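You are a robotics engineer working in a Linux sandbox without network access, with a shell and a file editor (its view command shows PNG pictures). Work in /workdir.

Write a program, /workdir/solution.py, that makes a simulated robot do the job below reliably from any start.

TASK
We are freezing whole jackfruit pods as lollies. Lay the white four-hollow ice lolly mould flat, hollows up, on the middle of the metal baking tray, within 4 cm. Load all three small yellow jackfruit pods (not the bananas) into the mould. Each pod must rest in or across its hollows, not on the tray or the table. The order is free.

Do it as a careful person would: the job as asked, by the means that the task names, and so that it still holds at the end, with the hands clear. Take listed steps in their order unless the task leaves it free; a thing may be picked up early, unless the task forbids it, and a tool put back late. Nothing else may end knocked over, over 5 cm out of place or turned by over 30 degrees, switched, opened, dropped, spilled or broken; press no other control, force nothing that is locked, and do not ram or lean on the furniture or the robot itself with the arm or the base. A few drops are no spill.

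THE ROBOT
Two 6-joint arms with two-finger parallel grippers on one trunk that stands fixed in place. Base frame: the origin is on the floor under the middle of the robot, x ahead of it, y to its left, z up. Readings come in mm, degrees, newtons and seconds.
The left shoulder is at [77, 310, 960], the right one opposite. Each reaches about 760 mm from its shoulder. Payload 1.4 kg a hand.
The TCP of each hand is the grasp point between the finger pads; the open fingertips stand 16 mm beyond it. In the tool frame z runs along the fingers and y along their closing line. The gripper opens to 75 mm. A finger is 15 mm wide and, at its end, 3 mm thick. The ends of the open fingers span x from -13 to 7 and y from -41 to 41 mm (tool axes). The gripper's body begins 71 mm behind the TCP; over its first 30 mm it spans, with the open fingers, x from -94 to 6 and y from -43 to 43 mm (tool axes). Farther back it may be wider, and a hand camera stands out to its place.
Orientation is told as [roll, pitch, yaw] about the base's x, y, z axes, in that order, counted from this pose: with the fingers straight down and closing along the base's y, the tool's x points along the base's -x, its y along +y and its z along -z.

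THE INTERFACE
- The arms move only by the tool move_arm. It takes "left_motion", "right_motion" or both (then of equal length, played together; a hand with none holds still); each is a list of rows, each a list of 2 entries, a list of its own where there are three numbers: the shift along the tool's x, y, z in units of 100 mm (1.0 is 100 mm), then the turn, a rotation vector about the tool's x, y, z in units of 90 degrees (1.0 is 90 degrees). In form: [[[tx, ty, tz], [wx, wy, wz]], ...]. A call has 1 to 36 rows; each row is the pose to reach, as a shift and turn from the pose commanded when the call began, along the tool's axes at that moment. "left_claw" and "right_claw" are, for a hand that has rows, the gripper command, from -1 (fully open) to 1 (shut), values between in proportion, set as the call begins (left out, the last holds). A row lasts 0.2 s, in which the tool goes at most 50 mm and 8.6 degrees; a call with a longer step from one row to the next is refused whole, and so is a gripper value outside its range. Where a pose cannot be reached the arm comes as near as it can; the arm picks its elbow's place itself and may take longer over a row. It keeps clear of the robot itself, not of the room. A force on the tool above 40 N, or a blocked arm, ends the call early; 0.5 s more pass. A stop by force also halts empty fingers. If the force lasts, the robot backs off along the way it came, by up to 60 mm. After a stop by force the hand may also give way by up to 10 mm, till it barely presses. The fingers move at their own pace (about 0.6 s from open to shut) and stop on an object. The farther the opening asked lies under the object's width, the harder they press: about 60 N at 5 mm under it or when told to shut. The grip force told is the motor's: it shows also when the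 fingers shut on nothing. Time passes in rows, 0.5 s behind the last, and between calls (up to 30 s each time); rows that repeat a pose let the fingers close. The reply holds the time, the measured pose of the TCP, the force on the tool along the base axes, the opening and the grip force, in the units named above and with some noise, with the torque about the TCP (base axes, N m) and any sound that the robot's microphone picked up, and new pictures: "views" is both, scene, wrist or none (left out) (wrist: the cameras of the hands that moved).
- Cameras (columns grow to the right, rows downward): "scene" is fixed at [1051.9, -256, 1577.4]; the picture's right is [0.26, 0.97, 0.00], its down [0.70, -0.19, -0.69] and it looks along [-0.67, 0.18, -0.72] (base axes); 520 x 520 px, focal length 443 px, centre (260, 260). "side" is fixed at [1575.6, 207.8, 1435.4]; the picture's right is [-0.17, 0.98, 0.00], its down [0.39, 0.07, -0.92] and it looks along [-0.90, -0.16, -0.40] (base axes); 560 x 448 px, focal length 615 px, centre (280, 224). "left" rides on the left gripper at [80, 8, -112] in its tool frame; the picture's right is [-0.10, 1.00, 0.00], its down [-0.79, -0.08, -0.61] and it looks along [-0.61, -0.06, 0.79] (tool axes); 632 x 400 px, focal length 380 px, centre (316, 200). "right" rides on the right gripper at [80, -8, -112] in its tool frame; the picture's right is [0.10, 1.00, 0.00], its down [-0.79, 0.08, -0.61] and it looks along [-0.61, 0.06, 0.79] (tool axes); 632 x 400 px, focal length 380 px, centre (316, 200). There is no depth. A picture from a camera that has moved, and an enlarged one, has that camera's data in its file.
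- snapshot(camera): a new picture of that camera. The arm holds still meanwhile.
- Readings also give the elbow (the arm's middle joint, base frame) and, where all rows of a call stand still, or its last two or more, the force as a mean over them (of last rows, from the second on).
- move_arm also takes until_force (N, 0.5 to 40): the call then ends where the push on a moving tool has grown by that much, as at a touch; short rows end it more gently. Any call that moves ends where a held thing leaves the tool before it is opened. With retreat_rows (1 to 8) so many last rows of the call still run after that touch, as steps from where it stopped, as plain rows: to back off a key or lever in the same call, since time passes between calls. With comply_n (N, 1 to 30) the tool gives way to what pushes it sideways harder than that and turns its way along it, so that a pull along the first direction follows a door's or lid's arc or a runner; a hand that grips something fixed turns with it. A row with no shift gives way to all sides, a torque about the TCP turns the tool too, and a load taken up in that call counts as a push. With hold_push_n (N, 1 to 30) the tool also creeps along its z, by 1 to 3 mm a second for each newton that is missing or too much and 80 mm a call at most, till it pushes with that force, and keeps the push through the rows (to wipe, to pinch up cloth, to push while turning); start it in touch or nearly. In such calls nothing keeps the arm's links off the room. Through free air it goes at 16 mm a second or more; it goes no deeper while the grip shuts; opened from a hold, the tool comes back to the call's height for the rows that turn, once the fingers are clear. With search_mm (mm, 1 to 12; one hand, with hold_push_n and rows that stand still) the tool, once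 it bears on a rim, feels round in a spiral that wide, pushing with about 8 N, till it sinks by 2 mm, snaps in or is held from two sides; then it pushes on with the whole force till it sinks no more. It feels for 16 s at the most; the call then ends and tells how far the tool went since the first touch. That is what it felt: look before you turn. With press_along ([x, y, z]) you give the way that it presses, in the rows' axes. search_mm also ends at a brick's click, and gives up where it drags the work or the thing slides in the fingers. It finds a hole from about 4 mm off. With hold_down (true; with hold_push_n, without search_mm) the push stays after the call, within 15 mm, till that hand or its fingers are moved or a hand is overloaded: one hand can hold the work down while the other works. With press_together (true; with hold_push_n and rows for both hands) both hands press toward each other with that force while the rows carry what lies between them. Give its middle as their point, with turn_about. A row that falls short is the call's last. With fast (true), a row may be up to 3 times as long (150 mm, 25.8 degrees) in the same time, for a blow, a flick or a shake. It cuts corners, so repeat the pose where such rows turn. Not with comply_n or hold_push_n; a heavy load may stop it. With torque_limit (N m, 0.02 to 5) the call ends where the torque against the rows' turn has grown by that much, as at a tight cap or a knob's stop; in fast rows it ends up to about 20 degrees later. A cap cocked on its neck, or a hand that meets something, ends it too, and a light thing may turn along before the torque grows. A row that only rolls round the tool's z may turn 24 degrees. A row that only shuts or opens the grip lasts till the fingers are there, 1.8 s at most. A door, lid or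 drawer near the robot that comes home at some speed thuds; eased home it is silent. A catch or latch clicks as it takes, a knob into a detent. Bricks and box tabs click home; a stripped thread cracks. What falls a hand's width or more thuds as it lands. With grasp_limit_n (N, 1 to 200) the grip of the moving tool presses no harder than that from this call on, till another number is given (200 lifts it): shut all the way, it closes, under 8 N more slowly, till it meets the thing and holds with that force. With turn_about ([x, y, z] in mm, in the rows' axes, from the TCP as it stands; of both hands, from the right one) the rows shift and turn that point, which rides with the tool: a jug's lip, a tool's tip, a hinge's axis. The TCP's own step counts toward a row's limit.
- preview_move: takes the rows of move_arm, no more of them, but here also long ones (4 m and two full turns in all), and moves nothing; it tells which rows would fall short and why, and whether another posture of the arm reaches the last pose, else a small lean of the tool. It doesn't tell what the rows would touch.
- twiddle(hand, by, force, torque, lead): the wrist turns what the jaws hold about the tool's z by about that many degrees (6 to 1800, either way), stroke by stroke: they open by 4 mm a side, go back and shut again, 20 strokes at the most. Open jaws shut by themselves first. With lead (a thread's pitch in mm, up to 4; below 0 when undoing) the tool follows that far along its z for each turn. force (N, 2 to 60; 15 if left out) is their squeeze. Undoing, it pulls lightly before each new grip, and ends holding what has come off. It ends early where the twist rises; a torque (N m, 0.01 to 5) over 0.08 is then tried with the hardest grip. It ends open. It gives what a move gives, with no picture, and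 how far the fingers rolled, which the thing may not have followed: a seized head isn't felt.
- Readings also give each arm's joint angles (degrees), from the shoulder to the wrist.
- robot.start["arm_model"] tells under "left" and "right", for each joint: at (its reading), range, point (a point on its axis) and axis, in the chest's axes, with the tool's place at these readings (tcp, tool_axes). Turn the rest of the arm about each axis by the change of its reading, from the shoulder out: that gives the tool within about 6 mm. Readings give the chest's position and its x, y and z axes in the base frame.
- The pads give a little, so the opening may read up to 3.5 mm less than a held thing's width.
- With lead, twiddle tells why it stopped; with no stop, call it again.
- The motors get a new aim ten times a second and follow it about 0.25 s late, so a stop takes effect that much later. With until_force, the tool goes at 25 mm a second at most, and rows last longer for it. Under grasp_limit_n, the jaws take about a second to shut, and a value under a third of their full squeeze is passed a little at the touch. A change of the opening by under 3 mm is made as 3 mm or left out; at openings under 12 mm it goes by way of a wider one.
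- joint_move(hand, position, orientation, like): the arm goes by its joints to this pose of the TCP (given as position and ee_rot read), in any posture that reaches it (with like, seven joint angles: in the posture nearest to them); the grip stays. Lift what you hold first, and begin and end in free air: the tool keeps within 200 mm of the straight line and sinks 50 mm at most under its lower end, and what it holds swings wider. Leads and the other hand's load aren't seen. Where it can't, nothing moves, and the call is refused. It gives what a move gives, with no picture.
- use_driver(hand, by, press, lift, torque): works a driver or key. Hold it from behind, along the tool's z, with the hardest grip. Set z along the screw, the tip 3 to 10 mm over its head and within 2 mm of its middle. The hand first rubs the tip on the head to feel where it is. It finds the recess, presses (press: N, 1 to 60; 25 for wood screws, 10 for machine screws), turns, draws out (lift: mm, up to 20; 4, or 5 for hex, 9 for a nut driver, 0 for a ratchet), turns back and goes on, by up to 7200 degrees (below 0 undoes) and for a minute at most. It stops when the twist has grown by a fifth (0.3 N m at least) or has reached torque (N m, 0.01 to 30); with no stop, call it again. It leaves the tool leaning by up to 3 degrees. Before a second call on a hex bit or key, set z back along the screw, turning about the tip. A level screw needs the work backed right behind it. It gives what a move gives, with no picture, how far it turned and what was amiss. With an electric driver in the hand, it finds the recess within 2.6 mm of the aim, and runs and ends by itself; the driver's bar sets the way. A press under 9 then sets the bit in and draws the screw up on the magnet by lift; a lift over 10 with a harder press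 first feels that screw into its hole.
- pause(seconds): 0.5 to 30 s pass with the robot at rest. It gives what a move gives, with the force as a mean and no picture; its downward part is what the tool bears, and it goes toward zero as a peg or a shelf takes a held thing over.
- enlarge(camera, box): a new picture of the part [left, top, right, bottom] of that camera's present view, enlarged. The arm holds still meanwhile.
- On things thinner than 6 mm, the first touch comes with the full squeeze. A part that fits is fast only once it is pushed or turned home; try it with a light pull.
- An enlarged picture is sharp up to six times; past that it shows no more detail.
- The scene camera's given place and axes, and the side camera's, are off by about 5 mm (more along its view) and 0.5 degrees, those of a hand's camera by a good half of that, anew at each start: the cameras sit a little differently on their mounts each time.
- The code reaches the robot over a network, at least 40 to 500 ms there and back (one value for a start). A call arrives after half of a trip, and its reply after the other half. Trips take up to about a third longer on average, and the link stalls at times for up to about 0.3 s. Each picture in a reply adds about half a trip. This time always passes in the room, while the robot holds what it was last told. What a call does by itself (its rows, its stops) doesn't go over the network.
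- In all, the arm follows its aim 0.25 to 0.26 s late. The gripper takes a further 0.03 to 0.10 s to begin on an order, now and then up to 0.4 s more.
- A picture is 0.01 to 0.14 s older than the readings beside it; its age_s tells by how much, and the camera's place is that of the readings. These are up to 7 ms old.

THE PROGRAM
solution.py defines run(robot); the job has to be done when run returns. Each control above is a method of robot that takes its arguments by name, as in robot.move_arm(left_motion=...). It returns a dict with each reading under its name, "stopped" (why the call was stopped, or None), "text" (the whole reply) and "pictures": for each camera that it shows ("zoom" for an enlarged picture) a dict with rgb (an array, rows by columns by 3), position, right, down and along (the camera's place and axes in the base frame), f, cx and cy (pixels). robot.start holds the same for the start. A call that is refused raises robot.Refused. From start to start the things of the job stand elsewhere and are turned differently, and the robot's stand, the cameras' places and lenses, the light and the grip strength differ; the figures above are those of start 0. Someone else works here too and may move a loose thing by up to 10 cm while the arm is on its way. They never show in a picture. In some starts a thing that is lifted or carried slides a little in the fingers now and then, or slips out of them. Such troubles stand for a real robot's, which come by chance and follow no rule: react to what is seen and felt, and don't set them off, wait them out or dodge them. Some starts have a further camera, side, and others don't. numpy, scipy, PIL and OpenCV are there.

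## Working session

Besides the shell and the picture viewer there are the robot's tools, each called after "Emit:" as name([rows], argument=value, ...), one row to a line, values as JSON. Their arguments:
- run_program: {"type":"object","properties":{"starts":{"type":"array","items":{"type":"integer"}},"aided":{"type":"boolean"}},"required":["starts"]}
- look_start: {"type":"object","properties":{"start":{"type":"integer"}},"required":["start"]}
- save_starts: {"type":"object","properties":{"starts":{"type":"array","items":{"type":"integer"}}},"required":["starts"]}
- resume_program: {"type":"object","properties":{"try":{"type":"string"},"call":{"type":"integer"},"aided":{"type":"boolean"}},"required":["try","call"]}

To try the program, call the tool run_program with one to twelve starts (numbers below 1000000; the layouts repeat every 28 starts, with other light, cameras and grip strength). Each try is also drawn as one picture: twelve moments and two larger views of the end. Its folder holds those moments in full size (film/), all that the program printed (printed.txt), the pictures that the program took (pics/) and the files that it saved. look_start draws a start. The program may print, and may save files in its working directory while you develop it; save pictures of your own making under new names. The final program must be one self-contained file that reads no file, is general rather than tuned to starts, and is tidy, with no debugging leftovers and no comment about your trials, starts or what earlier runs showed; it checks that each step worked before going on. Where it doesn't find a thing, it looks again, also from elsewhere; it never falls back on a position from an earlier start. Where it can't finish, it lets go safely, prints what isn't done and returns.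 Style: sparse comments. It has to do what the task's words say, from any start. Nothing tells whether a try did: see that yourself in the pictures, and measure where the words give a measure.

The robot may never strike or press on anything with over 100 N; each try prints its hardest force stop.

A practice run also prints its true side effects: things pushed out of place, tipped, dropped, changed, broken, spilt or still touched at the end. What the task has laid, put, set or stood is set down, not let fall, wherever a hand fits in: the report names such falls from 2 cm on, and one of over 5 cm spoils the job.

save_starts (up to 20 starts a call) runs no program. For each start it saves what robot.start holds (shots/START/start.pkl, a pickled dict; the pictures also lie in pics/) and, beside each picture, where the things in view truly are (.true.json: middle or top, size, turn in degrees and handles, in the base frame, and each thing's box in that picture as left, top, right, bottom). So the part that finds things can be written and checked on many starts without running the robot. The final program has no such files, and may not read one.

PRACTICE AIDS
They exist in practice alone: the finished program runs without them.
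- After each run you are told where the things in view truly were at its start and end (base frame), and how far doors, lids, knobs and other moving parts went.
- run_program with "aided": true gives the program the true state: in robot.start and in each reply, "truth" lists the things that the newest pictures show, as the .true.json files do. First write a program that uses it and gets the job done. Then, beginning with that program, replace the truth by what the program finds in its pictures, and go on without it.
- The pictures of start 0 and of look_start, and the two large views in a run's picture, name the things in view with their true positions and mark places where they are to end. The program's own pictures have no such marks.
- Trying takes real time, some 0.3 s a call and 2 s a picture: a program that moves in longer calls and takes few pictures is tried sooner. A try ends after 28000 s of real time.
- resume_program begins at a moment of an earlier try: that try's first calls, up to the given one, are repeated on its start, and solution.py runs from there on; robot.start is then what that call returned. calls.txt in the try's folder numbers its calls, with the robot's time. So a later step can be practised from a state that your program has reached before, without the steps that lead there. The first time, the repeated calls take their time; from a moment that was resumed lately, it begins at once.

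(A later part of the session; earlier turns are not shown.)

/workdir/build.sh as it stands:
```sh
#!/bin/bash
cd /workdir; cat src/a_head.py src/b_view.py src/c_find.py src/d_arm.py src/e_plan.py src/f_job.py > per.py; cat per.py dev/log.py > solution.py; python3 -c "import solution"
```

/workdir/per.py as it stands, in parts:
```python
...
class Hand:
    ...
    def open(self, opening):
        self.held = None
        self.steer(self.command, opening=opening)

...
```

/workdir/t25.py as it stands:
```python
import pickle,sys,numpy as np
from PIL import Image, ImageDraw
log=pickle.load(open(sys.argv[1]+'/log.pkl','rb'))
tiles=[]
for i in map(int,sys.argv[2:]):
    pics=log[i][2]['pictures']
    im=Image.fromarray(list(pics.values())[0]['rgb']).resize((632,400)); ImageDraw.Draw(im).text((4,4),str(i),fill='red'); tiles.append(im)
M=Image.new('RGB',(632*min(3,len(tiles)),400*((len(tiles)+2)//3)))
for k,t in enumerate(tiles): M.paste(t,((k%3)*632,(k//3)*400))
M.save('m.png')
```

View /workdir/runs/015_start9/film.png

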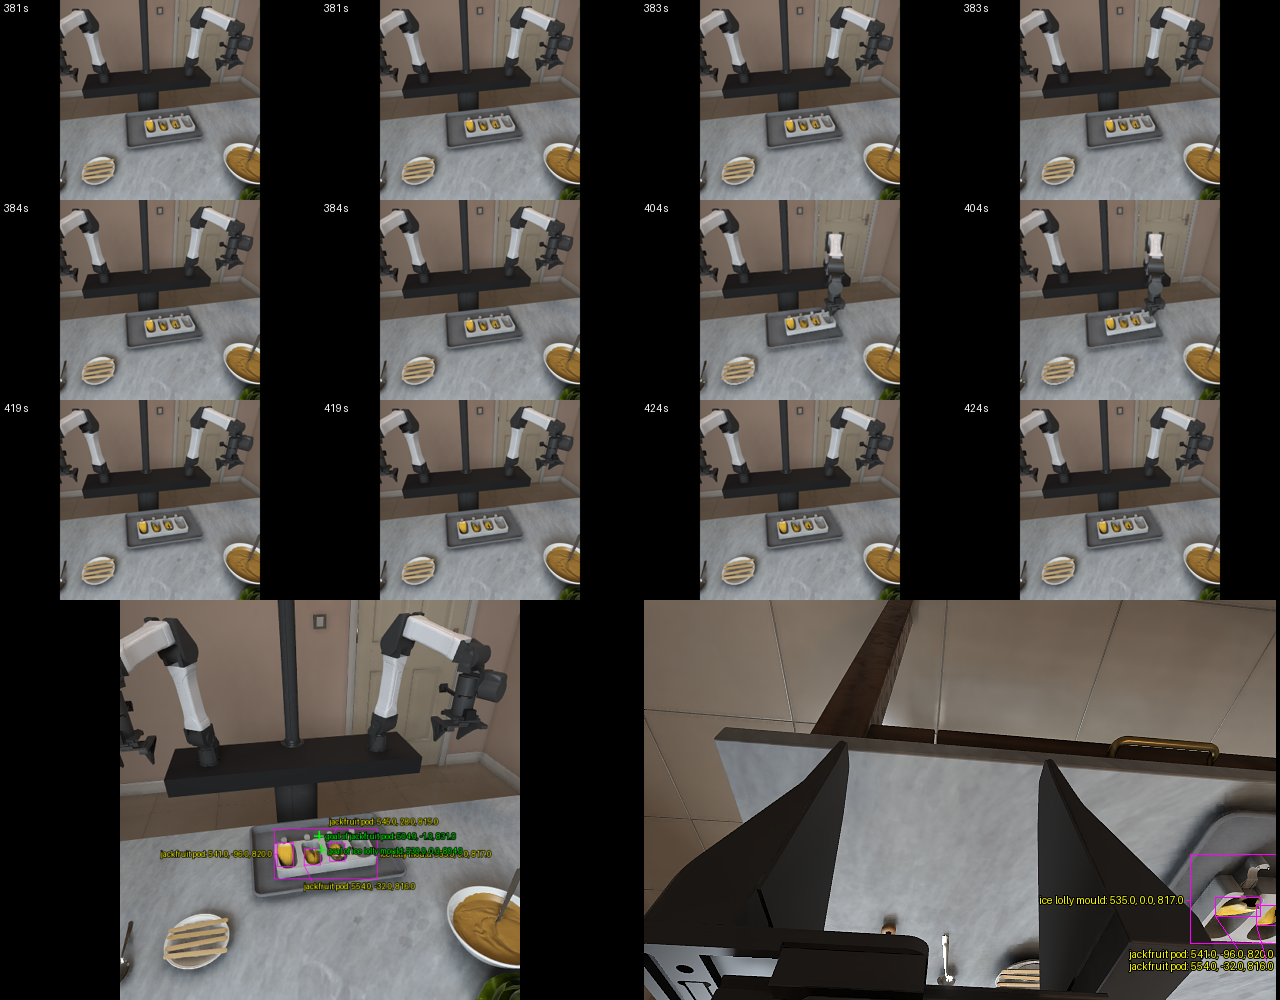

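```bash
cd /workdir && python3 - <<'EOF'
import re
open('build.sh','w').write('''#!/bin/bash
cd /workdir
python3 - <<'PY'
parts=[open(f'src/{n}.py').read().strip('\\n') for n in 'a_head b_view c_find d_arm e_plan f_job'.split()]
open('per.py','w').write('\\n\\n\\n'.join(parts)+'\\n')
PY
cat per.py dev/log.py > solution.py; python3 -c "import solution"
''')
EOF
./build.sh; awk 'length>120' per.py | wc -l; python3 -m pyflakes per.py 2>&1 | head; python3 -m pycodestyle --max-line-length=120 per.py 2>&1 | head
```

```text
0
python3.13: No module named pyflakes
python3.13: No module named pycodestyle
```

Emit:
run_program(starts=[112,113,114,115,116,117,118,119,129,131,132,134])

```text
start 112: the program ran to its end; ended at 308 s after 226 calls; force stops 0; side effects: none; picture: runs/016_start112/film.png
truly, at the start (base frame, mm): ice lolly mould middle [551.0, 250.0, 813.0], turned -90.0 degrees; tray top [530.0, -100.0, 804.0], turned -90.0 degrees; jackfruit pod middle [439.0, -337.0, 810.0], turned 0.0 degrees; jackfruit pod middle [418.0, 161.0, 810.0], turned -90.0 degrees; jackfruit pod middle [459.0, -430.0, 811.0], turned 0.0 degrees; baking tray middle [530.0, -100.0, 809.0], turned -90.0 degrees
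truly, at the end (base frame, mm): ice lolly mould middle [533.0, -97.0, 817.0], turned -90.0 degrees; tray top [530.0, -100.0, 804.0], turned -90.0 degrees; jackfruit pod middle [553.0, -126.0, 816.0], turned 6.0 degrees; jackfruit pod middle [542.0, -11.0, 816.0], turned -148.0 degrees; jackfruit pod middle [553.0, -189.0, 816.0], turned -12.0 degrees
truly, parts that move: cutlery drawer slides from 0 (shut) to 340 (open) mm: 0 at the start, 0 to 0 on the way, 0 at the end; dial turns from 0 (shut) to 355 (open) degrees: 0 at the start, 0 to 0 on the way, 0 at the end; linen drawer slides from 0 (shut) to 340 (open) mm: 0 at the start, 0 to 0 on the way, 0 at the end
Starting afresh: the right hand lost what it held
Starting afresh: the fingers do not get down beside the pod
Starting afresh: the fingers do not get down beside the pod
Done: the mould is on the tray with all three pods in it.

start 113: the program ran to its end; ended at 239 s after 174 calls; force stops 0; side effects: none; picture: runs/016_start113/film.png
truly, at the start (base frame, mm): ice lolly mould middle [551.0, 400.0, 813.0], turned -90.0 degrees; tray top [530.0, 50.0, 804.0], turned -90.0 degrees; jackfruit pod middle [439.0, -187.0, 810.0], turned 0.0 degrees; jackfruit pod middle [418.0, 311.0, 810.0], turned -90.0 degrees; jackfruit pod middle [459.0, -280.0, 811.0], turned 0.0 degrees; baking tray middle [530.0, 50.0, 809.0], turned -90.0 degrees; linen drawer middle [607.0, -145.0, 698.0], slid to 0.0 (shut 0.0, open 340.0)
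truly, at the end (base frame, mm): ice lolly mould middle [534.0, 50.0, 817.0], turned -91.0 degrees; tray top [530.0, 50.0, 804.0], turned -90.0 degrees; jackfruit pod middle [556.0, 20.0, 816.0], turned 3.0 degrees; jackfruit pod middle [546.0, 79.0, 815.0], turned -169.0 degrees; jackfruit pod middle [550.0, -43.0, 816.0], turned -12.0 degrees
truly, parts that move: linen drawer slides from 0 (shut) to 340 (open) mm: 0 at the start, 0 to 0 on the way, 0 at the end; cutlery drawer slides from 0 (shut) to 340 (open) mm: 0 at the start, 0 to 0 on the way, 0 at the end; dial turns from 0 (shut) to 355 (open) degrees: 0 at the start, 0 to 0 on the way, 0 at the end
Starting afresh: the mould is not where it was
Done: the mould is on the tray with all three pods in it.

start 114: the program ran to its end; ended at 292 s after 187 calls; force stops 0; side effects: none; picture: runs/016_start114/film.png
truly, at the start (base frame, mm): ice lolly mould middle [601.0, 300.0, 813.0], turned -90.0 degrees; tray top [580.0, -50.0, 804.0], turned -90.0 degrees; jackfruit pod middle [489.0, -287.0, 810.0], turned 0.0 degrees; jackfruit pod middle [468.0, 211.0, 810.0], turned -90.0 degrees; jackfruit pod middle [509.0, -380.0, 811.0], turned 0.0 degrees; baking tray middle [580.0, -50.0, 809.0], turned -90.0 degrees
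truly, at the end (base frame, mm): ice lolly mould middle [582.0, -49.0, 817.0], turned -90.0 degrees; tray top [580.0, -50.0, 804.0], turned -90.0 degrees; jackfruit pod middle [599.0, -143.0, 815.0], turned -6.0 degrees; jackfruit pod middle [593.0, 41.0, 815.0], turned -168.0 degrees; jackfruit pod middle [602.0, -80.0, 816.0], turned -11.0 degrees
truly, parts that move: cutlery drawer slides from 0 (shut) to 340 (open) mm: 0 at the start, 0 to 0 on the way, 0 at the end; dial turns from 0 (shut) to 355 (open) degrees: 0 at the start, 0 to 0 on the way, 0 at the end; linen drawer slides from 0 (shut) to 340 (open) mm: 0 at the start, 0 to 0 on the way, 0 at the end
Starting afresh: the right hand lost what it held
Done: the mould is on the tray with all three pods in it.

start 115: the program ran to its end; ended at 221 s after 166 calls; force stops 0; side effects: none; picture: runs/016_start115/film.png
truly, at the start (base frame, mm): ice lolly mould middle [501.0, 400.0, 813.0], turned -90.0 degrees; tray top [480.0, 50.0, 804.0], turned -90.0 degrees; jackfruit pod middle [389.0, -187.0, 810.0], turned 0.0 degrees; jackfruit pod middle [368.0, 311.0, 810.0], turned -90.0 degrees; jackfruit pod middle [409.0, -280.0, 811.0], turned 0.0 degrees; baking tray middle [480.0, 50.0, 809.0], turned -90.0 degrees; linen drawer middle [557.0, -145.0, 698.0], slid to 0.0 (shut 0.0, open 340.0); cutlery drawer middle [557.0, 445.0, 698.0], slid to 0.0 (shut 0.0, open 340.0)
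truly, at the end (base frame, mm): ice lolly mould middle [485.0, 51.0, 817.0], turned -91.0 degrees; tray top [480.0, 50.0, 804.0], turned -90.0 degrees; jackfruit pod middle [504.0, 21.0, 816.0], turned 6.0 degrees; jackfruit pod middle [497.0, 79.0, 815.0], turned -170.0 degrees; jackfruit pod middle [503.0, -42.0, 816.0], turned -14.0 degrees
truly, parts that move: linen drawer slides from 0 (shut) to 340 (open) mm: 0 at the start, 0 to 0 on the way, 0 at the end; cutlery drawer slides from 0 (shut) to 340 (open) mm: 0 at the start, 0 to 0 on the way, 0 at the end; dial turns from 0 (shut) to 355 (open) degrees: 0 at the start, 0 to 0 on the way, 0 at the end
Done: the mould is on the tray with all three pods in it.

start 116: the program ran to its end; ended at 293 s after 214 calls; force stops 0; side effects: none; picture: runs/016_start116/film.png
truly, at the start (base frame, mm): ice lolly mould middle [601.0, 250.0, 813.0], turned -90.0 degrees; tray top [580.0, -100.0, 804.0], turned -90.0 degrees; jackfruit pod middle [489.0, -337.0, 810.0], turned 0.0 degrees; jackfruit pod middle [468.0, 161.0, 810.0], turned -90.0 degrees; jackfruit pod middle [509.0, -430.0, 811.0], turned 0.0 degrees; baking tray middle [580.0, -100.0, 809.0], turned -90.0 degrees
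truly, at the end (base frame, mm): ice lolly mould middle [581.0, -104.0, 817.0], turned -90.0 degrees; tray top [580.0, -100.0, 804.0], turned -90.0 degrees; jackfruit pod middle [602.0, -133.0, 816.0], turned 4.0 degrees; jackfruit pod middle [581.0, -77.0, 824.0], turned -167.0 degrees; jackfruit pod middle [600.0, -196.0, 816.0], turned -11.0 degrees
truly, parts that move: cutlery drawer slides from 0 (shut) to 340 (open) mm: 0 at the start, 0 to 0 on the way, 0 at the end; dial turns from 0 (shut) to 355 (open) degrees: 0 at the start, 0 to 0 on the way, 0 at the end; linen drawer slides from 0 (shut) to 340 (open) mm: 0 at the start, 0 to 0 on the way, 0 at the end
Starting afresh: the mould is not where it was
Done: the mould is on the tray with all three pods in it.

start 117: the program ran to its end; ended at 214 s after 158 calls; force stops 0; side effects: none; picture: runs/016_start117/film.png
truly, at the start (base frame, mm): ice lolly mould middle [551.0, 300.0, 813.0], turned -90.0 degrees; tray top [530.0, -50.0, 804.0], turned -90.0 degrees; jackfruit pod middle [439.0, -287.0, 810.0], turned 0.0 degrees; jackfruit pod middle [418.0, 211.0, 810.0], turned -90.0 degrees; jackfruit pod middle [459.0, -380.0, 811.0], turned 0.0 degrees; baking tray middle [530.0, -50.0, 809.0], turned -90.0 degrees; linen drawer middle [607.0, -245.0, 698.0], slid to 0.0 (shut 0.0, open 340.0)
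truly, at the end (base frame, mm): ice lolly mould middle [531.0, -48.0, 817.0], turned -90.0 degrees; tray top [530.0, -50.0, 804.0], turned -90.0 degrees; jackfruit pod middle [549.0, -77.0, 816.0], turned 7.0 degrees; jackfruit pod middle [546.0, 43.0, 815.0], turned -172.0 degrees; jackfruit pod middle [550.0, -140.0, 816.0], turned -13.0 degrees
truly, parts that move: linen drawer slides from 0 (shut) to 340 (open) mm: 0 at the start, 0 to 0 on the way, 0 at the end; cutlery drawer slides from 0 (shut) to 340 (open) mm: 0 at the start, 0 to 0 on the way, 0 at the end; dial turns from 0 (shut) to 355 (open) degrees: 0 at the start, 0 to 0 on the way, 0 at the end
Done: the mould is on the tray with all three pods in it.

start 118: the program ran to its end; ended at 353 s after 220 calls; force stops 0; side effects: none; picture: runs/016_start118/film.png
truly, at the start (base frame, mm): ice lolly mould middle [651.0, 200.0, 813.0], turned -90.0 degrees; tray top [630.0, -150.0, 804.0], turned -90.0 degrees; jackfruit pod middle [539.0, -387.0, 810.0], turned 0.0 degrees; jackfruit pod middle [518.0, 111.0, 810.0], turned -90.0 degrees; jackfruit pod middle [559.0, -480.0, 811.0], turned 0.0 degrees; baking tray middle [630.0, -150.0, 809.0], turned -90.0 degrees
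truly, at the end (base frame, mm): ice lolly mould middle [633.0, -155.0, 817.0], turned -90.0 degrees; tray top [630.0, -150.0, 804.0], turned -90.0 degrees; jackfruit pod middle [655.0, -184.0, 816.0], turned 10.0 degrees; jackfruit pod middle [643.0, -128.0, 815.0], turned -156.0 degrees; jackfruit pod middle [654.0, -248.0, 816.0], turned -11.0 degrees
truly, parts that move: cutlery drawer slides from 0 (shut) to 340 (open) mm: 0 at the start, 0 to 0 on the way, 0 at the end; dial turns from 0 (shut) to 355 (open) degrees: 0 at the start, 0 to 0 on the way, 0 at the end; linen drawer slides from 0 (shut) to 340 (open) mm: 0 at the start, 0 to 0 on the way, 0 at the end
Starting afresh: the right hand lost what it held
While letting go: the right arm stopped: stopped in row 1 (right hand): the held thing left the tool; the commanded pose is now the measured one
Done: the mould is on the tray with all three pods in it.

start 119: the program ran to its end; ended at 322 s after 185 calls; force stops 0; side effects: none; picture: runs/016_start119/film.png
truly, at the start (base frame, mm): ice lolly mould middle [501.0, 250.0, 813.0], turned -90.0 degrees; tray top [480.0, -100.0, 804.0], turned -90.0 degrees; jackfruit pod middle [389.0, -337.0, 810.0], turned 0.0 degrees; jackfruit pod middle [368.0, 161.0, 810.0], turned -90.0 degrees; jackfruit pod middle [409.0, -430.0, 811.0], turned 0.0 degrees; baking tray middle [480.0, -100.0, 809.0], turned -90.0 degrees; linen drawer middle [557.0, -295.0, 698.0], slid to 0.0 (shut 0.0, open 340.0); lolly stick middle [664.0, -385.0, 821.0], turned -87.0 degrees; lolly stick middle [684.0, -385.0, 821.0], turned -92.0 degrees; kitchen timer middle [670.0, 470.0, 817.0], turned -102.0 degrees; cutlery drawer middle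 [557.0, 295.0, 698.0], slid to 0.0 (shut 0.0, open 340.0); saucer middle [695.0, -385.0, 810.0], turned -90.0 degrees; lolly stick middle [705.0, -385.0, 821.0], turned -88.0 degrees
truly, at the end (base frame, mm): ice lolly mould middle [478.0, -96.0, 817.0], turned -90.0 degrees; tray top [480.0, -100.0, 804.0], turned -90.0 degrees; jackfruit pod middle [494.0, -125.0, 816.0], turned 6.0 degrees; jackfruit pod middle [484.0, -68.0, 816.0], turned -169.0 degrees; jackfruit pod middle [494.0, -188.0, 816.0], turned -10.0 degrees; linen drawer middle [557.0, -295.0, 698.0], slid to 0.0 (shut 0.0, open 340.0); lolly stick middle [664.0, -385.0, 821.0], turned -87.0 degrees; kitchen timer middle [670.0, 470.0, 817.0], turned -102.0 degrees; baking tray middle [480.0, -100.0, 809.0], turned -90.0 degrees; lolly stick middle [684.0, -385.0, 821.0], turned -92.0 degrees
truly, parts that move: linen drawer slides from 0 (shut) to 340 (open) mm: 0 at the start, 0 to 0 on the way, 0 at the end; cutlery drawer slides from 0 (shut) to 340 (open) mm: 0 at the start, 0 to 0 on the way, 0 at the end; dial turns from 0 (shut) to 355 (open) degrees: 0 at the start, 0 to 0 on the way, 0 at the end
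Starting afresh: the mould is not where it was
Done: the mould is on the tray with all three pods in it.

start 129: the program ran to its end; ended at 266 s after 177 calls; force stops 0; side effects: none; picture: runs/016_start129/film.png
truly, at the start (base frame, mm): ice lolly mould middle [551.0, 200.0, 813.0], turned -90.0 degrees; tray top [530.0, -150.0, 804.0], turned -90.0 degrees; jackfruit pod middle [439.0, -387.0, 810.0], turned 0.0 degrees; jackfruit pod middle [418.0, 111.0, 810.0], turned -90.0 degrees; jackfruit pod middle [459.0, -480.0, 811.0], turned 0.0 degrees; baking tray middle [530.0, -150.0, 809.0], turned -90.0 degrees
truly, at the end (base frame, mm): ice lolly mould middle [529.0, -151.0, 817.0], turned -91.0 degrees; tray top [530.0, -150.0, 804.0], turned -90.0 degrees; jackfruit pod middle [547.0, -180.0, 816.0], turned 7.0 degrees; jackfruit pod middle [538.0, -124.0, 815.0], turned -157.0 degrees; jackfruit pod middle [545.0, -244.0, 816.0], turned -11.0 degrees; baking tray middle [530.0, -150.0, 809.0], turned -90.0 degrees
truly, parts that move: cutlery drawer slides from 0 (shut) to 340 (open) mm: 0 at the start, 0 to 0 on the way, 0 at the end; dial turns from 0 (shut) to 355 (open) degrees: 0 at the start, 0 to 0 on the way, 0 at the end; linen drawer slides from 0 (shut) to 340 (open) mm: 0 at the start, 0 to 0 on the way, 0 at the end
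Starting afresh: the pod is not where it was
Done: the mould is on the tray with all three pods in it.

start 131: the program ran to its end; ended at 221 s after 164 calls; force stops 0; side effects: none; picture: runs/016_start131/film.png
truly, at the start (base frame, mm): ice lolly mould middle [651.0, 350.0, 813.0], turned -90.0 degrees; tray top [630.0, 0.0, 804.0], turned -90.0 degrees; jackfruit pod middle [539.0, -237.0, 810.0], turned 0.0 degrees; jackfruit pod middle [518.0, 261.0, 810.0], turned -90.0 degrees; jackfruit pod middle [559.0, -330.0, 811.0], turned 0.0 degrees; baking tray middle [630.0, 0.0, 809.0], turned -90.0 degrees
truly, at the end (base frame, mm): ice lolly mould middle [631.0, 3.0, 817.0], turned -93.0 degrees; tray top [630.0, 0.0, 804.0], turned -90.0 degrees; jackfruit pod middle [649.0, -27.0, 816.0], turned 10.0 degrees; jackfruit pod middle [647.0, 91.0, 815.0], turned 175.0 degrees; jackfruit pod middle [645.0, -90.0, 816.0], turned -5.0 degrees
truly, parts that move: cutlery drawer slides from 0 (shut) to 340 (open) mm: 0 at the start, 0 to 0 on the way, 0 at the end; dial turns from 0 (shut) to 355 (open) degrees: 0 at the start, 0 to 0 on the way, 0 at the end; linen drawer slides from 0 (shut) to 340 (open) mm: 0 at the start, 0 to 0 on the way, 0 at the end
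Done: the mould is on the tray with all three pods in it.

start 132: the program ran to its end; ended at 228 s after 158 calls; force stops 0; side effects: none; picture: runs/016_start132/film.png
truly, at the start (base frame, mm): ice lolly mould middle [501.0, 300.0, 813.0], turned -90.0 degrees; tray top [480.0, -50.0, 804.0], turned -90.0 degrees; jackfruit pod middle [389.0, -287.0, 810.0], turned 0.0 degrees; jackfruit pod middle [368.0, 211.0, 810.0], turned -90.0 degrees; jackfruit pod middle [409.0, -380.0, 811.0], turned 0.0 degrees; baking tray middle [480.0, -50.0, 809.0], turned -90.0 degrees; linen drawer middle [557.0, -245.0, 698.0], slid to 0.0 (shut 0.0, open 340.0); cutlery drawer middle [557.0, 345.0, 698.0], slid to 0.0 (shut 0.0, open 340.0)
truly, at the end (base frame, mm): ice lolly mould middle [481.0, -49.0, 817.0], turned -92.0 degrees; tray top [480.0, -50.0, 804.0], turned -90.0 degrees; jackfruit pod middle [497.0, -79.0, 816.0], turned 7.0 degrees; jackfruit pod middle [494.0, 41.0, 815.0], turned -173.0 degrees; jackfruit pod middle [494.0, -143.0, 816.0], turned -11.0 degrees; lolly stick middle [664.0, -335.0, 821.0], turned -87.0 degrees
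truly, parts that move: linen drawer slides from 0 (shut) to 340 (open) mm: 0 at the start, 0 to 0 on the way, 0 at the end; cutlery drawer slides from 0 (shut) to 340 (open) mm: 0 at the start, 0 to 0 on the way, 0 at the end; dial turns from 0 (shut) to 355 (open) degrees: 0 at the start, 0 to 0 on the way, 0 at the end
Done: the mould is on the tray with all three pods in it.

start 134: the program ran to its end; ended at 385 s after 261 calls; force stops 0; side effects: none; picture: runs/016_start134/film.png
truly, at the start (base frame, mm): ice lolly mould middle [601.0, 200.0, 813.0], turned -90.0 degrees; tray top [580.0, -150.0, 804.0], turned -90.0 degrees; jackfruit pod middle [489.0, -387.0, 810.0], turned 0.0 degrees; jackfruit pod middle [468.0, 111.0, 810.0], turned -90.0 degrees; jackfruit pod middle [509.0, -480.0, 811.0], turned 0.0 degrees; baking tray middle [580.0, -150.0, 809.0], turned -90.0 degrees
truly, at the end (base frame, mm): ice lolly mould middle [601.0, -183.0, 817.0], turned -90.0 degrees; tray top [580.0, -150.0, 804.0], turned -90.0 degrees; jackfruit pod middle [620.0, -212.0, 816.0], turned 8.0 degrees; jackfruit pod middle [592.0, -100.0, 830.0], turned -113.0 degrees; jackfruit pod middle [622.0, -275.0, 816.0], turned -10.0 degrees
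truly, parts that move: cutlery drawer slides from 0 (shut) to 340 (open) mm: 0 at the start, 0 to 0 on the way, 0 at the end; dial turns from 0 (shut) to 355 (open) degrees: 0 at the start, 0 to 0 on the way, 0 at the end; linen drawer slides from 0 (shut) to 340 (open) mm: 0 at the start, 0 to 0 on the way, 0 at the end
Starting afresh: the right hand lost what it held
Starting afresh: the right hand lost what it held
Starting afresh: the right hand lost what it held
Starting afresh: the right hand lost what it held
Not done: the mould does not lie on the middle of the tray
```

```bash
cd /workdir; grep -E 'survey|touch|grip|RAISED|SHORT|next_step|empty' runs/016_start134/notes.txt | cut -c1-220
```

```text
12 survey ===== off 358.5 loose 3 loaded [] rel [ 22.1 356.2]
13 next_step MOULD left cost 157 grasp [585.7 309.  825.9] yaw 0.1 tilt 45.0 o48 release [570.3 -47.2 829.9] yaw 0.0 tilt 45.0 False
30 grip left 7.8
91 survey ===== off 25.6 loose 3 loaded [] rel [ 7.4 -3. ]
92 next_step POD right cost 100 grasp [ 479.6 -402.6  821.1] yaw -14.9 tilt 6.0 o62 release [ 586.1 -197.5  843.8] yaw 0.4 tilt 24.0 True
113 touch_down right 815.8 force [2.3, -1.6, 5.6]
125 grip right 35.7
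164 empty right True 13.2
179 survey ===== off 25.6 loose 2 loaded [[3.0, -32.0, -2.0]] rel [ 7.5 -2.4]
180 next_step POD right cost 119 grasp [455.4  95.6 821.6] yaw 81.0 tilt 30.0 o62 release [ 585.1 -135.9  843.7] yaw 0.4 tilt 27.0 True
200 touch_down right 820.5 force [2.7, 0.2, 4.5]
213 grip right 31.8
216 go RAISED Setback('the right hand lost what it held')
217 move_pod RAISED Setback('the right hand lost what it held')
231 survey ===== off 25.6 loose 2 loaded [[3.0, -32.0, -3.0]] rel [ 7.5 -2.4]
232 next_step POD right cost 126 grasp [ 498.8 -495.6  821.3] yaw 7.1 tilt 9.0 o62 release [ 587.4 -257.4  843.8] yaw 0.4 tilt 21.0 True
253 touch_down right 817.3 force [4.1, -2.5, 4.8]
266 grip right 34.2
310 empty right True 13.2
325 survey ===== off 25.5 loose 1 loaded [[3.0, -94.0, -2.0], [3.0, -32.0, -3.0]] rel [ 7.5 -2. ]
326 next_step POD right cost 182 grasp [460.  106.2 821.5] yaw 82.2 tilt 33.0 o62 release [ 585.  -135.4  843.7] yaw 0.5 tilt 27.0 True
347 touch_down right 821.0 force [2.7, 1.0, 6.4]
361 grip right 32.9
369 go RAISED Setback('the right hand lost what it held')
370 move_pod RAISED Setback('the right hand lost what it held')
384 survey ===== off 25.5 loose 1 loaded [[3.0, -94.0, -3.0], [3.0, -32.0, -3.0]] rel [ 7.4 -1.9]
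385 next_step POD right cost 161 grasp [460.3  74.3 821.6] yaw 93.4 tilt 30.0 o62 release [ 584.9 -135.4  843.7] yaw 0.5 tilt 27.0 True
405 touch_down right 820.5 force [-0.9, -2.0, 5.4]
419 grip right 29.5
431 go RAISED Setback('the right hand lost what it held')
432 move_pod RAISED Setback('the right hand lost what it held')
447 survey ===== off 25.5 loose 1 loaded [[3.0, -94.0, -2.0], [3.0, -32.0, -3.0]] rel [ 7.4 -2.1]
448 next_step MOULD right cost 262 grasp [ 574.  -105.2  831.1] yaw 0.6 tilt 30.0 o48 release [ 597.6 -136.   831.1] yaw 0.0 tilt 30.0 False
467 grip right 17.8
509 survey ===== off 51.8 loose 1 loaded [[3.0, -94.0, -2.0], [3.0, -32.0, -2.0]] rel [ 22.6 -32.3]
510 next_step POD right cost 86 grasp [521.8 -45.5 825.7] yaw 85.2 tilt 27.0 o62 release [ 600.2 -166.   843.7] yaw 0.5 tilt 27.0 True
530 touch_down right 822.3 force [2.5, 0.8, 5.9]
543 grip right 29.5
552 go RAISED Setback('the right hand lost what it held')
553 move_pod RAISED Setback('the right hand lost what it held')
567 survey ===== off 52.0 loose 0 loaded [[-25.0, 78.0, 72.0], [3.0, -94.0, -2.0], [3.0, -32.0, -2.0]] rel [ 22.7 -32.5]
568 next_step None
```

View /workdir/runs/016_start134/film.png

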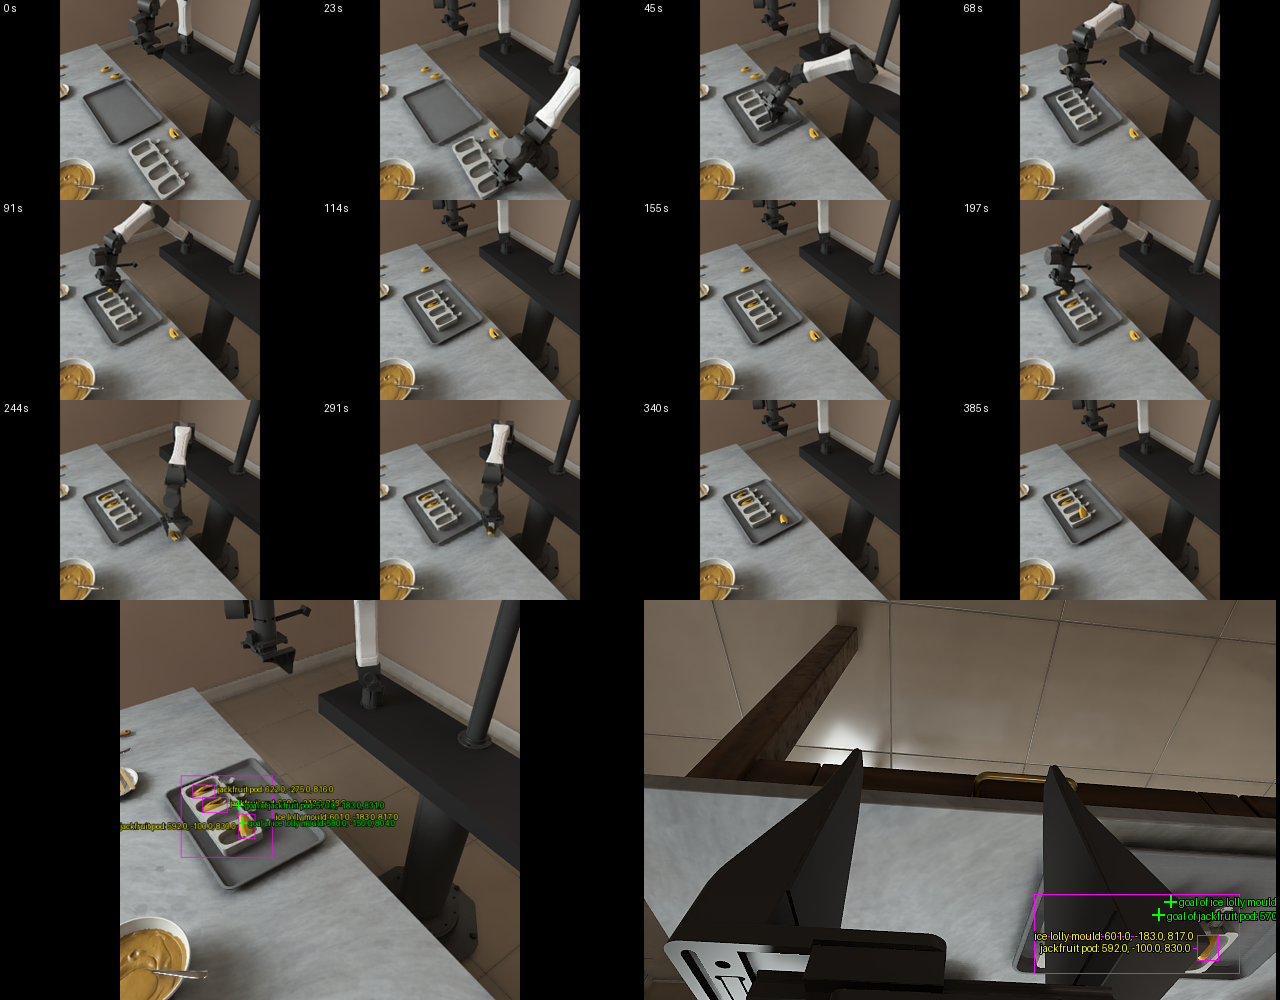

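```bash
cd /workdir && cat t18.py | head -20; for r in "196 217" "358 370" "416 432" "540 553"; do echo "-- $r"; python3 t18.py runs/016_start134 right $r | cut -c1-200; done
```

```text
import pickle,sys,numpy as np
log=pickle.load(open(sys.argv[1]+'/log.pkl','rb'))
h=sys.argv[2]
for i in range(int(sys.argv[3]),int(sys.argv[4])):
    n,k,o=log[i]
    if n=='note': print(i,'   ',' '.join(o.split())[:150]); continue
    if n in('snapshot','enlarge'): print(i,n); continue
    rows=k.get(h+'_motion')
    print(i,n,rows and len(rows),k.get(h+'_claw',''),'t',o['time'],o[h+'_position'],o[h+'_ee_rot'],'F',o[h+'_force'],'op',o[h+'_opening'],o[h+'_finger_force'],o['stopped'], [l for l in o['text'].split('\n') if 'sound' in l.lower() or 'heard' in l.lower()])
-- 196 217
196 move_arm 4  t 135.7 [465.9, 108.4, 829.4] [3.0, -37.1, 77.5] F [1.5, -0.3, 1.5] op 63.0 0.0 None []
197 move_arm 1  t 136.6 [463.4, 108.5, 821.8] [3.9, -36.7, 77.3] F [4.4, 3.1, 0.6] op 63.0 0.1 None []
198     go right [464.5 110.1 821.3] yaw 80.1 tilt 36.0 miss [0.9 0.2 1. ] open 63.0 lag -7.9
199 move_arm 3  t 137.9 [462.9, 108.5, 820.0] [3.9, -36.7, 77.3] F [2.7, 0.2, 4.5] op 63.0 0.1 None []
200     touch_down right 820.5 force [2.7, 0.2, 4.5]
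201 move_arm 2 -0.6533333333333333 t 139.0 [460.5, 105.1, 847.2] [5.1, -35.3, 76.5] F [-2.3, -2.3, -2.7] op 63.0 0.0 None []
202 move_arm 1  t 139.9 [464.6, 109.3, 865.6] [3.5, -37.2, 77.4] F [-0.6, -0.8, -2.3] op 63.0 0.1 None []
203     go right [464.5 110.1 859. ] yaw 80.1 tilt 36.0 miss [2.1 1. 7.1] open 63.0 lag 10.2
204 snapshot
205     find_pods [466.1 115.2 814.2] yaw 80.2 tilt 0.0 0.0s
206     go right [464.4 106. 859. ] yaw 80.1 tilt 36.0 miss [2.1 5.2 7.1] open 63.0 lag 10.2
207 move_arm 5  t 141.9 [463.6, 105.5, 832.1] [3.3, -37.3, 77.4] F [0.3, 0.1, 0.9] op 63.0 0.1 None []
208 move_arm 1  t 142.8 [460.7, 103.3, 822.5] [4.3, -36.3, 76.8] F [-6.6, -4.1, -0.1] op 63.0 0.0 None []
209     go right [464.4 106. 825. ] yaw 80.1 tilt 36.0 miss [-1.8 -0.9 -2. ] open 63.0 lag -4.0
210 snapshot
211     shows_pod True 0.0s
212 move_arm 2 1.0 t 146.2 [462.1, 104.0, 823.5] [4.1, -36.4, 77.2] F [-3.3, -2.4, -0.1] op 31.8 6.0 None []
213     grip right 31.8
214 move_arm 1  t 147.2 [459.0, 101.2, 824.5] [4.9, -35.5, 76.7] F [-3.4, -1.9, -1.7] op 31.8 6.6 None []
215 move_arm 1  t 149.3 [463.7, 107.5, 836.0] [3.8, -36.9, 77.5] F [-1.8, -0.8, 1.5] op 13.9 0.9 stopped in row 1 (right hand): the held thing left the tool; the commanded pose is now the measured one
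216     go RAISED Setback('the right hand lost what it held')
-- 358 370
358 snapshot
359     shows_pod True 0.0s
360 move_arm 2 1.0 t 248.6 [464.7, 118.2, 822.4] [3.9, -33.1, 61.4] F [-0.4, -1.0, 0.4] op 32.9 6.4 None []
361     grip right 32.9
362 move_arm 1  t 249.5 [461.3, 114.8, 823.7] [4.4, -31.9, 61.1] F [-1.9, -2.9, -1.6] op 32.9 5.8 None []
363 move_arm 1  t 250.4 [464.5, 118.0, 830.6] [4.1, -32.8, 61.3] F [-2.9, -3.5, -2.5] op 32.9 6.4 None []
364 move_arm 1  t 251.3 [466.1, 118.9, 835.0] [3.8, -33.4, 61.4] F [10.1, 9.3, 0.3] op 32.9 5.8 None []
365     go right [466.5 119.5 836. ] yaw 64.2 tilt 33.0 miss [1.4 0.7 0.6] open 32.9 lag 10.3
366 move_arm 2  t 252.4 [480.7, 87.1, 853.6] [4.4, -31.8, 53.7] F [9.1, 7.5, -0.7] op 32.9 6.1 None []
367     go right [483.3 89.8 854. ] yaw 56.2 tilt 32.9 miss [-0.9 -1.7 1.2] open 32.9 lag 9.0
368 move_arm 1  t 254.4 [494.2, 55.3, 851.2] [4.3, -30.9, 45.4] F [-4.6, -3.5, -2.1] op 23.4 0.1 stopped in row 1 (right hand): the held thing left the tool; the commanded pose is now the measured one
369     go RAISED Setback('the right hand lost what it held')
-- 416 432
416 snapshot
417     shows_pod True 0.0s
418 move_arm 2 1.0 t 291.4 [464.0, 88.9, 820.9] [3.8, -29.5, 57.8] F [-4.3, -3.0, 0.3] op 29.5 3.0 None []
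419     grip right 29.5
420 move_arm 3  t 292.6 [461.5, 86.6, 843.9] [4.4, -28.0, 57.5] F [-2.2, -1.8, -3.1] op 29.5 2.8 None []
421 move_arm 1  t 293.6 [465.3, 89.7, 856.0] [3.6, -29.9, 57.9] F [5.7, 4.9, -1.6] op 29.5 2.0 None []
422     go right [465.7 90.1 852.3] yaw 60.6 tilt 29.5 miss [1.3 0.8 5.1] open 29.5 lag 7.9
423 move_arm 2  t 294.7 [480.0, 59.7, 850.3] [3.6, -28.6, 49.7] F [4.7, 4.6, -0.7] op 29.5 2.3 None []
424     go right [484.7 60.4 852.3] yaw 52.0 tilt 29.9 miss [-3.2 0.2 -0.5] open 29.5 lag 8.4
425 move_arm 2  t 295.8 [498.4, 29.7, 851.3] [3.5, -28.7, 41.4] F [8.4, 6.7, 0.0] op 29.5 2.2 None []
426     go right [502.4 30. 852.3] yaw 43.4 tilt 29.9 miss [-2.6 0.4 0.6] open 29.5 lag 7.8
427 move_arm 2  t 296.9 [514.8, -0.2, 858.6] [3.6, -27.9, 32.7] F [-4.4, -2.3, -2.6] op 29.5 2.6 None []
428 move_arm 1  t 297.8 [520.1, 0.6, 868.0] [3.4, -29.8, 32.3] F [-1.3, 0.1, -1.7] op 29.5 2.2 None []
429     go right [520.1 -0.4 864.4] yaw 34.8 tilt 30.0 miss [1.1 1.5 5.3] open 29.5 lag 6.6
430 move_arm 2  t 299.8 [535.0, -29.2, 864.9] [3.3, -28.9, 24.2] F [-4.0, -1.1, -1.0] op 10.0 0.0 stopped in row 2 (right hand): the held thing left the tool; the commanded pose is now the measured on
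431     go RAISED Setback('the right hand lost what it held')
-- 540 553
540 snapshot
541     shows_pod True 0.0s
542 move_arm 2 1.0 t 369.5 [528.5, -32.0, 823.6] [3.4, -27.8, 67.4] F [-0.4, -1.3, 0.0] op 29.5 3.3 None []
543     grip right 29.5
544 move_arm 4  t 371.0 [526.4, -33.1, 857.1] [4.3, -26.9, 67.0] F [8.7, 3.5, -1.6] op 29.5 3.0 None []
545 move_arm 1  t 371.9 [527.8, -31.9, 862.7] [3.7, -27.5, 67.3] F [-2.0, -1.6, -1.2] op 29.5 3.4 None []
546     go right [530.4 -30.8 861.6] yaw 70.3 tilt 26.9 miss [-0.7 0.1 1.1] open 29.5 lag 10.5
547 move_arm 3  t 373.1 [544.5, -61.9, 862.5] [4.1, -26.7, 50.4] F [-2.1, -0.3, -1.5] op 29.5 3.4 None []
548     go right [548.8 -61.1 861.6] yaw 52.9 tilt 27.4 miss [-2.7 0. 1.1] open 29.5 lag 9.2
549 move_arm 3  t 374.4 [564.3, -91.5, 860.8] [3.6, -27.0, 33.0] F [-0.5, 0.1, -0.9] op 29.5 3.8 None []
550     go right [567.9 -91.6 861.6] yaw 35.4 tilt 28.2 miss [-2.4 0.5 -0.2] open 29.5 lag 9.4
551 move_arm 3  t 376.1 [583.8, -120.2, 863.4] [3.5, -27.9, 15.8] F [1.1, 1.2, -1.9] op 16.9 0.0 stopped in row 3 (right hand): the held thing left the tool; the commanded pose is now the measured one
552     go RAISED Setback('the right hand lost what it held')
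```

```bash
cd /workdir && sed -n '/^19[0-9] /,/^217 /p' runs/016_start134/notes.txt | cut -c1-200; grep -E 'snapshot' runs/016_start134/notes.txt | awk '{printf "%s ", $1}'
```

```text
190 find_pods [465.9 118.6 810.5] yaw 80.1 tilt 0.0 0.0s
192 go right [464.3 109.3 855.3] yaw 80.1 tilt 36.0 miss [ 2.3 -2.4 10.9] open 63.0 lag -4.8 
193 [snapshot] 
194 find_pods [466.1 119.4 810.5] yaw 80.0 tilt 0.0 0.0s
195 go right [464.5 110.1 855.3] yaw 80.1 tilt 36.0 miss [ 2.1 -3.2 10.9] open 63.0 lag -4.8 
198 go right [464.5 110.1 821.3] yaw 80.1 tilt 36.0 miss [0.9 0.2 1. ] open 63.0 lag -7.9 
200 touch_down right 820.5 force [2.7, 0.2, 4.5]
203 go right [464.5 110.1 859. ] yaw 80.1 tilt 36.0 miss [2.1 1.  7.1] open 63.0 lag 10.2 
204 [snapshot] 
205 find_pods [466.1 115.2 814.2] yaw 80.2 tilt 0.0 0.0s
206 go right [464.4 106.  859. ] yaw 80.1 tilt 36.0 miss [2.1 5.2 7.1] open 63.0 lag 10.2 
209 go right [464.4 106.  825. ] yaw 80.1 tilt 36.0 miss [-1.8 -0.9 -2. ] open 63.0 lag -4.0 
210 [snapshot] 
211 shows_pod True 0.0s
213 grip right 31.8
215 [move_arm] stopped in row 1 (right hand): the held thing left the tool; the commanded pose is now the measured one
216 go RAISED Setback('the right hand lost what it held')
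217 move_pod RAISED Setback('the right hand lost what it held')
3 16 22 56 67 82 95 101 106 116 122 145 154 170 183 189 193 204 210 222 235 241 246 257 263 289 299 316 329 335 339 351 358 375 388 394 398 409 416 438 451 457 464 472 481 489 500 513 519 523 534 540 558 
```

```bash
cd /workdir && python3 t25.py runs/016_start134 210 358 416 540 && cat > t30.py <<'EOF'
import pickle,sys,glob,numpy as np
for d in sorted(sum((glob.glob(f'runs/{p}_start*') for p in sys.argv[1:]),[])):
    try: log=pickle.load(open(d+'/log.pkl','rb'))
    except Exception: continue
    out=[]
    for i,(n,k,o) in enumerate(log):
        if n=='move_arm' and k.get('grasp_limit_n')==4.0:
            h='left' if 'left_motion' in k else 'right'
            F=[o[h+'_finger_force']];ops=[o[h+'_opening']];res='?';c=0
            for n2,k2,o2 in log[i+1:]:
                if n2=='move_arm' and h+'_motion' in k2:
                    if h+'_claw' in k2: res='ok';break
                    c+=1
                    if o2['stopped'] or o2[h+'_opening']<0.5*ops[0]: res=f'LOST@{c}';break
                    F.append(o2[h+'_finger_force']);ops.append(o2[h+'_opening'])
            out.append(f"{h[0]} y{o[h+'_position'][1]:.0f} z{o[h+'_position'][2]:.0f} l{-o[h+'_ee_rot'][1]:.0f} {ops[0]:.1f}>{ops[-1]:.1f} F{np.mean(F):.1f} {res}")
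    print(d[5:],' | '.join(out))
EOF
python3 t30.py 011 016
```

```text
011_start1 l y313 z819 l5 32.7>32.7 F3.3 ok | r y-183 z821 l18 35.1>35.1 F5.9 ok | r y-279 z818 l8 35.4>33.3 F6.0 ok
011_start11 l y260 z822 l6 32.0>32.0 F6.5 ok | r y-241 z818 l10 35.2>35.2 F5.4 ok | r y-331 z818 l3 34.3>34.5 F4.3 ok
011_start17 r y-385 z819 l1 35.5>35.5 F3.7 ok | r y112 z826 l25 32.6>31.1 F4.0 ok | r y-481 z818 l1 34.4>34.8 F5.5 ok
011_start6 r y-386 z820 l17 35.0>35.0 F6.4 ok | r y-479 z817 l20 34.2>34.2 F5.7 ok | r y107 z821 l44 32.5>32.5 F3.7 ok
016_start112 r y-338 z819 l0 35.0>35.0 F5.7 ok | r y-431 z819 l-2 33.4>33.8 F8.5 ok | r y152 z820 l34 32.8>32.8 F2.7 LOST@6 | l y98 z825 l20 54.9>54.9 F3.5 ok
016_start113 l y309 z819 l5 32.4>32.4 F3.8 ok | r y-182 z823 l18 35.1>35.1 F6.0 ok | r y-280 z821 l9 35.1>35.1 F3.0 ok
016_start114 r y-288 z817 l14 35.7>35.7 F3.4 LOST@3 | l y204 z821 l16 32.2>32.2 F5.3 ok | r y-380 z817 l14 34.5>34.5 F5.1 ok | r y-274 z817 l8 32.8>32.8 F3.2 ok
016_start115 l y314 z815 l2 32.0>32.0 F6.2 ok | r y-187 z820 l10 35.8>35.6 F3.3 ok | r y-280 z817 l1 34.8>34.8 F4.9 ok
016_start116 r y-340 z820 l8 35.7>35.7 F3.5 ok | r y-433 z820 l6 34.3>34.3 F6.2 ok | r y170 z830 l45 32.6>32.6 F6.6 ok
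016_start117 r y-289 z819 l2 35.1>35.1 F5.6 ok | l y211 z820 l10 32.0>32.0 F5.1 ok | r y-380 z818 l-0 33.7>34.1 F7.9 ok
016_start118 r y-389 z820 l17 35.2>34.8 F5.4 ok | r y-480 z819 l20 35.2>35.2 F2.6 ok | r y107 z820 l44 32.4>32.4 F4.0 LOST@3 | r y124 z820 l44 33.6>33.6 F3.2 ok
016_start119 r y-342 z818 l2 35.0>35.0 F5.6 ok | r y176 z830 l28 32.8>32.8 F3.8 ok | r y-437 z819 l3 34.4>34.4 F4.8 ok
016_start129 r y-388 z819 l1 35.1>35.1 F5.4 ok | r y-481 z817 l0 35.3>35.1 F3.0 ok | r y113 z822 l39 32.5>32.5 F7.3 ok
016_start131 l y257 z823 l17 32.4>32.2 F2.9 ok | r y-238 z819 l26 35.0>35.0 F5.5 ok | r y-331 z819 l20 34.8>34.6 F3.9 ok
016_start132 r y-290 z819 l-1 35.8>35.8 F3.2 ok | r y-381 z818 l-1 35.2>35.2 F2.9 ok | l y215 z819 l0 32.5>32.5 F4.4 ok
016_start134 r y-387 z818 l5 35.7>35.7 F3.3 ok | r y104 z824 l36 31.8>31.8 F6.3 LOST@2 | r y-482 z820 l9 34.2>34.2 F5.9 ok | r y118 z822 l33 32.9>32.9 F6.1 LOST@5 | r y89 z821 l30 29.5>29.5 F2.4 LOST@7 | r y-32 z824 l28 29.5>29.5 F3.4 LOST@5
```

View /workdir/m.png

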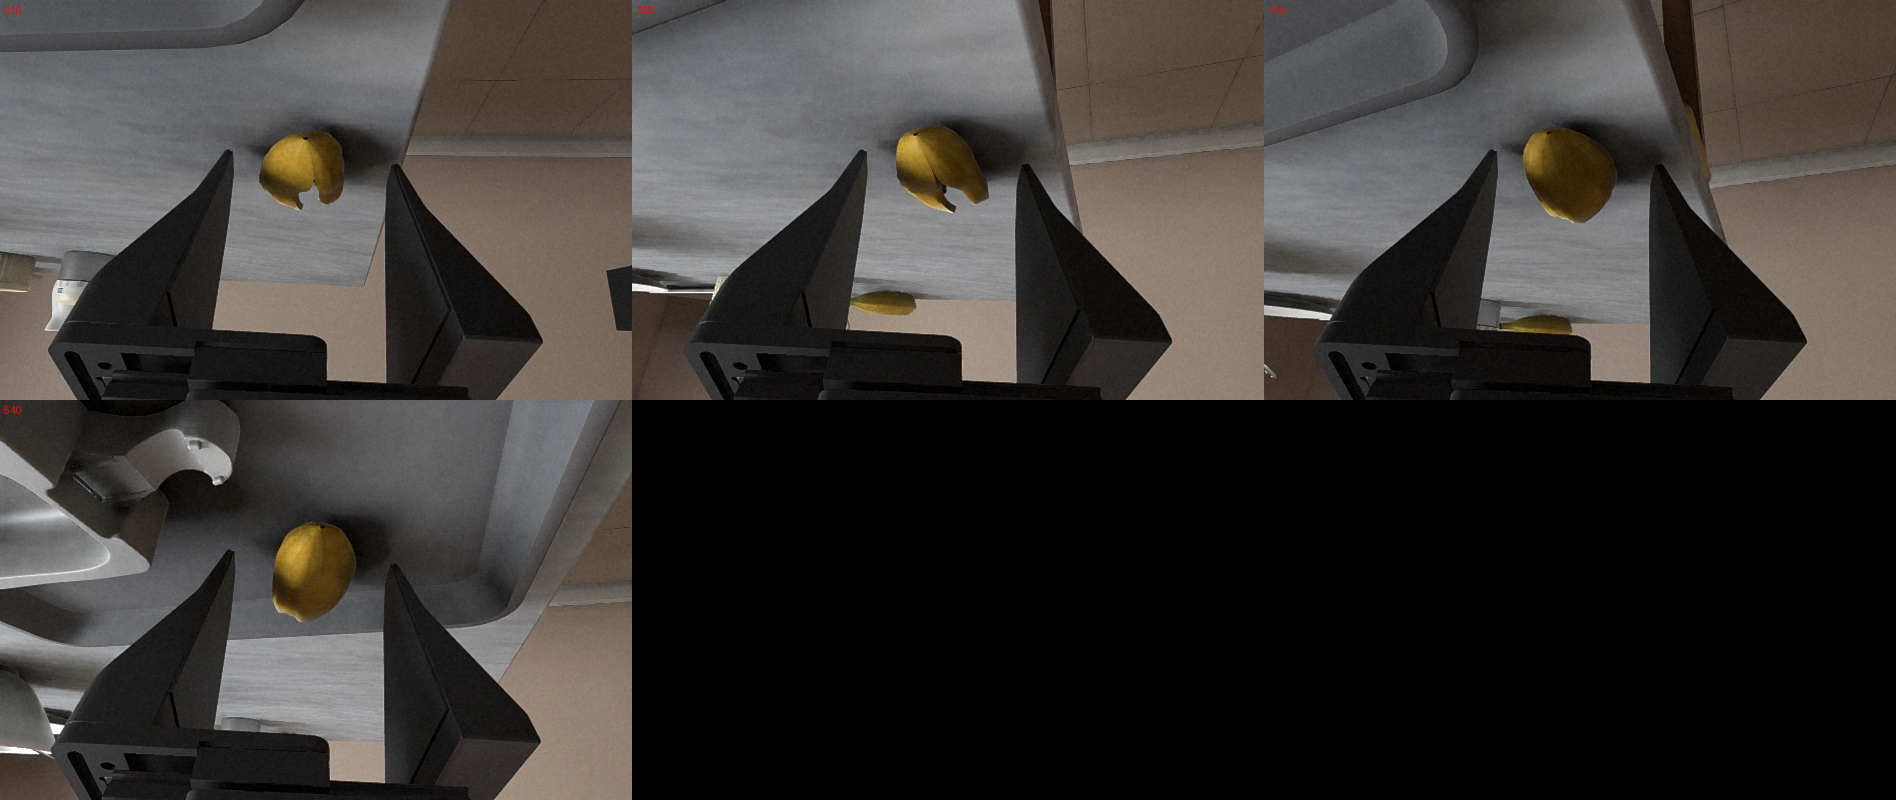

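```bash
cd /workdir && grep -nE ' (146\.2|248\.6|291\.4|369\.5) s' runs/016_start134/calls.txt; cat > dev/probe.py <<'EOF'
import numpy as np
from scipy.spatial.transform import Rotation as Ro
def run(robot):
    h='right'; D=np.diag([-1.,1,-1])
    def pose(r): return np.array(r[h+'_position']), Ro.from_euler('xyz',r[h+'_ee_rot'],degrees=True).as_matrix()@D
    def tell(r):
        p,R=pose(r); t=[np.array(x['centre']) for x in r.get('truth',[]) if x['name']=='jackfruit pod']
        ys=[x for x in r.get('truth',[]) if x['name']=='jackfruit pod']
        if t:
            k=int(np.argmin([np.linalg.norm(q-p) for q in t])); s=f"{np.round(R.T@(t[k]-p),1)} z {t[k][2]} size {ys[k].get('size')} yaw {ys[k].get('yaw')}"
        else: s=''
        print(r['time'],p.round(),r[h+'_opening'],r[h+'_finger_force'],s,r['stopped'])
    r=robot.snapshot(camera=h); p,R=pose(robot.start)
    def mv(v,w=(0,0,0),n=2):
        v=R.T@np.array(v,float); w=R.T@np.array(w,float)
        r=robot.move_arm(right_motion=[[(v*k/n/100).tolist(),(w*k/n/90).tolist()] for k in range(1,n+1)],views='wrist'); tell(r); return r
    mv((0,0,30),n=3)
    for k in range(8):
        s=1 if k%2==0 else -1
        if mv((0,-35*s,0))['stopped']: break
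EOF
cp dev/probe.py solution.py
```

```text
98:98 146.2 s move_arm
168:168 248.6 s move_arm
195:195 291.4 s move_arm
251:251 369.5 s move_arm
```

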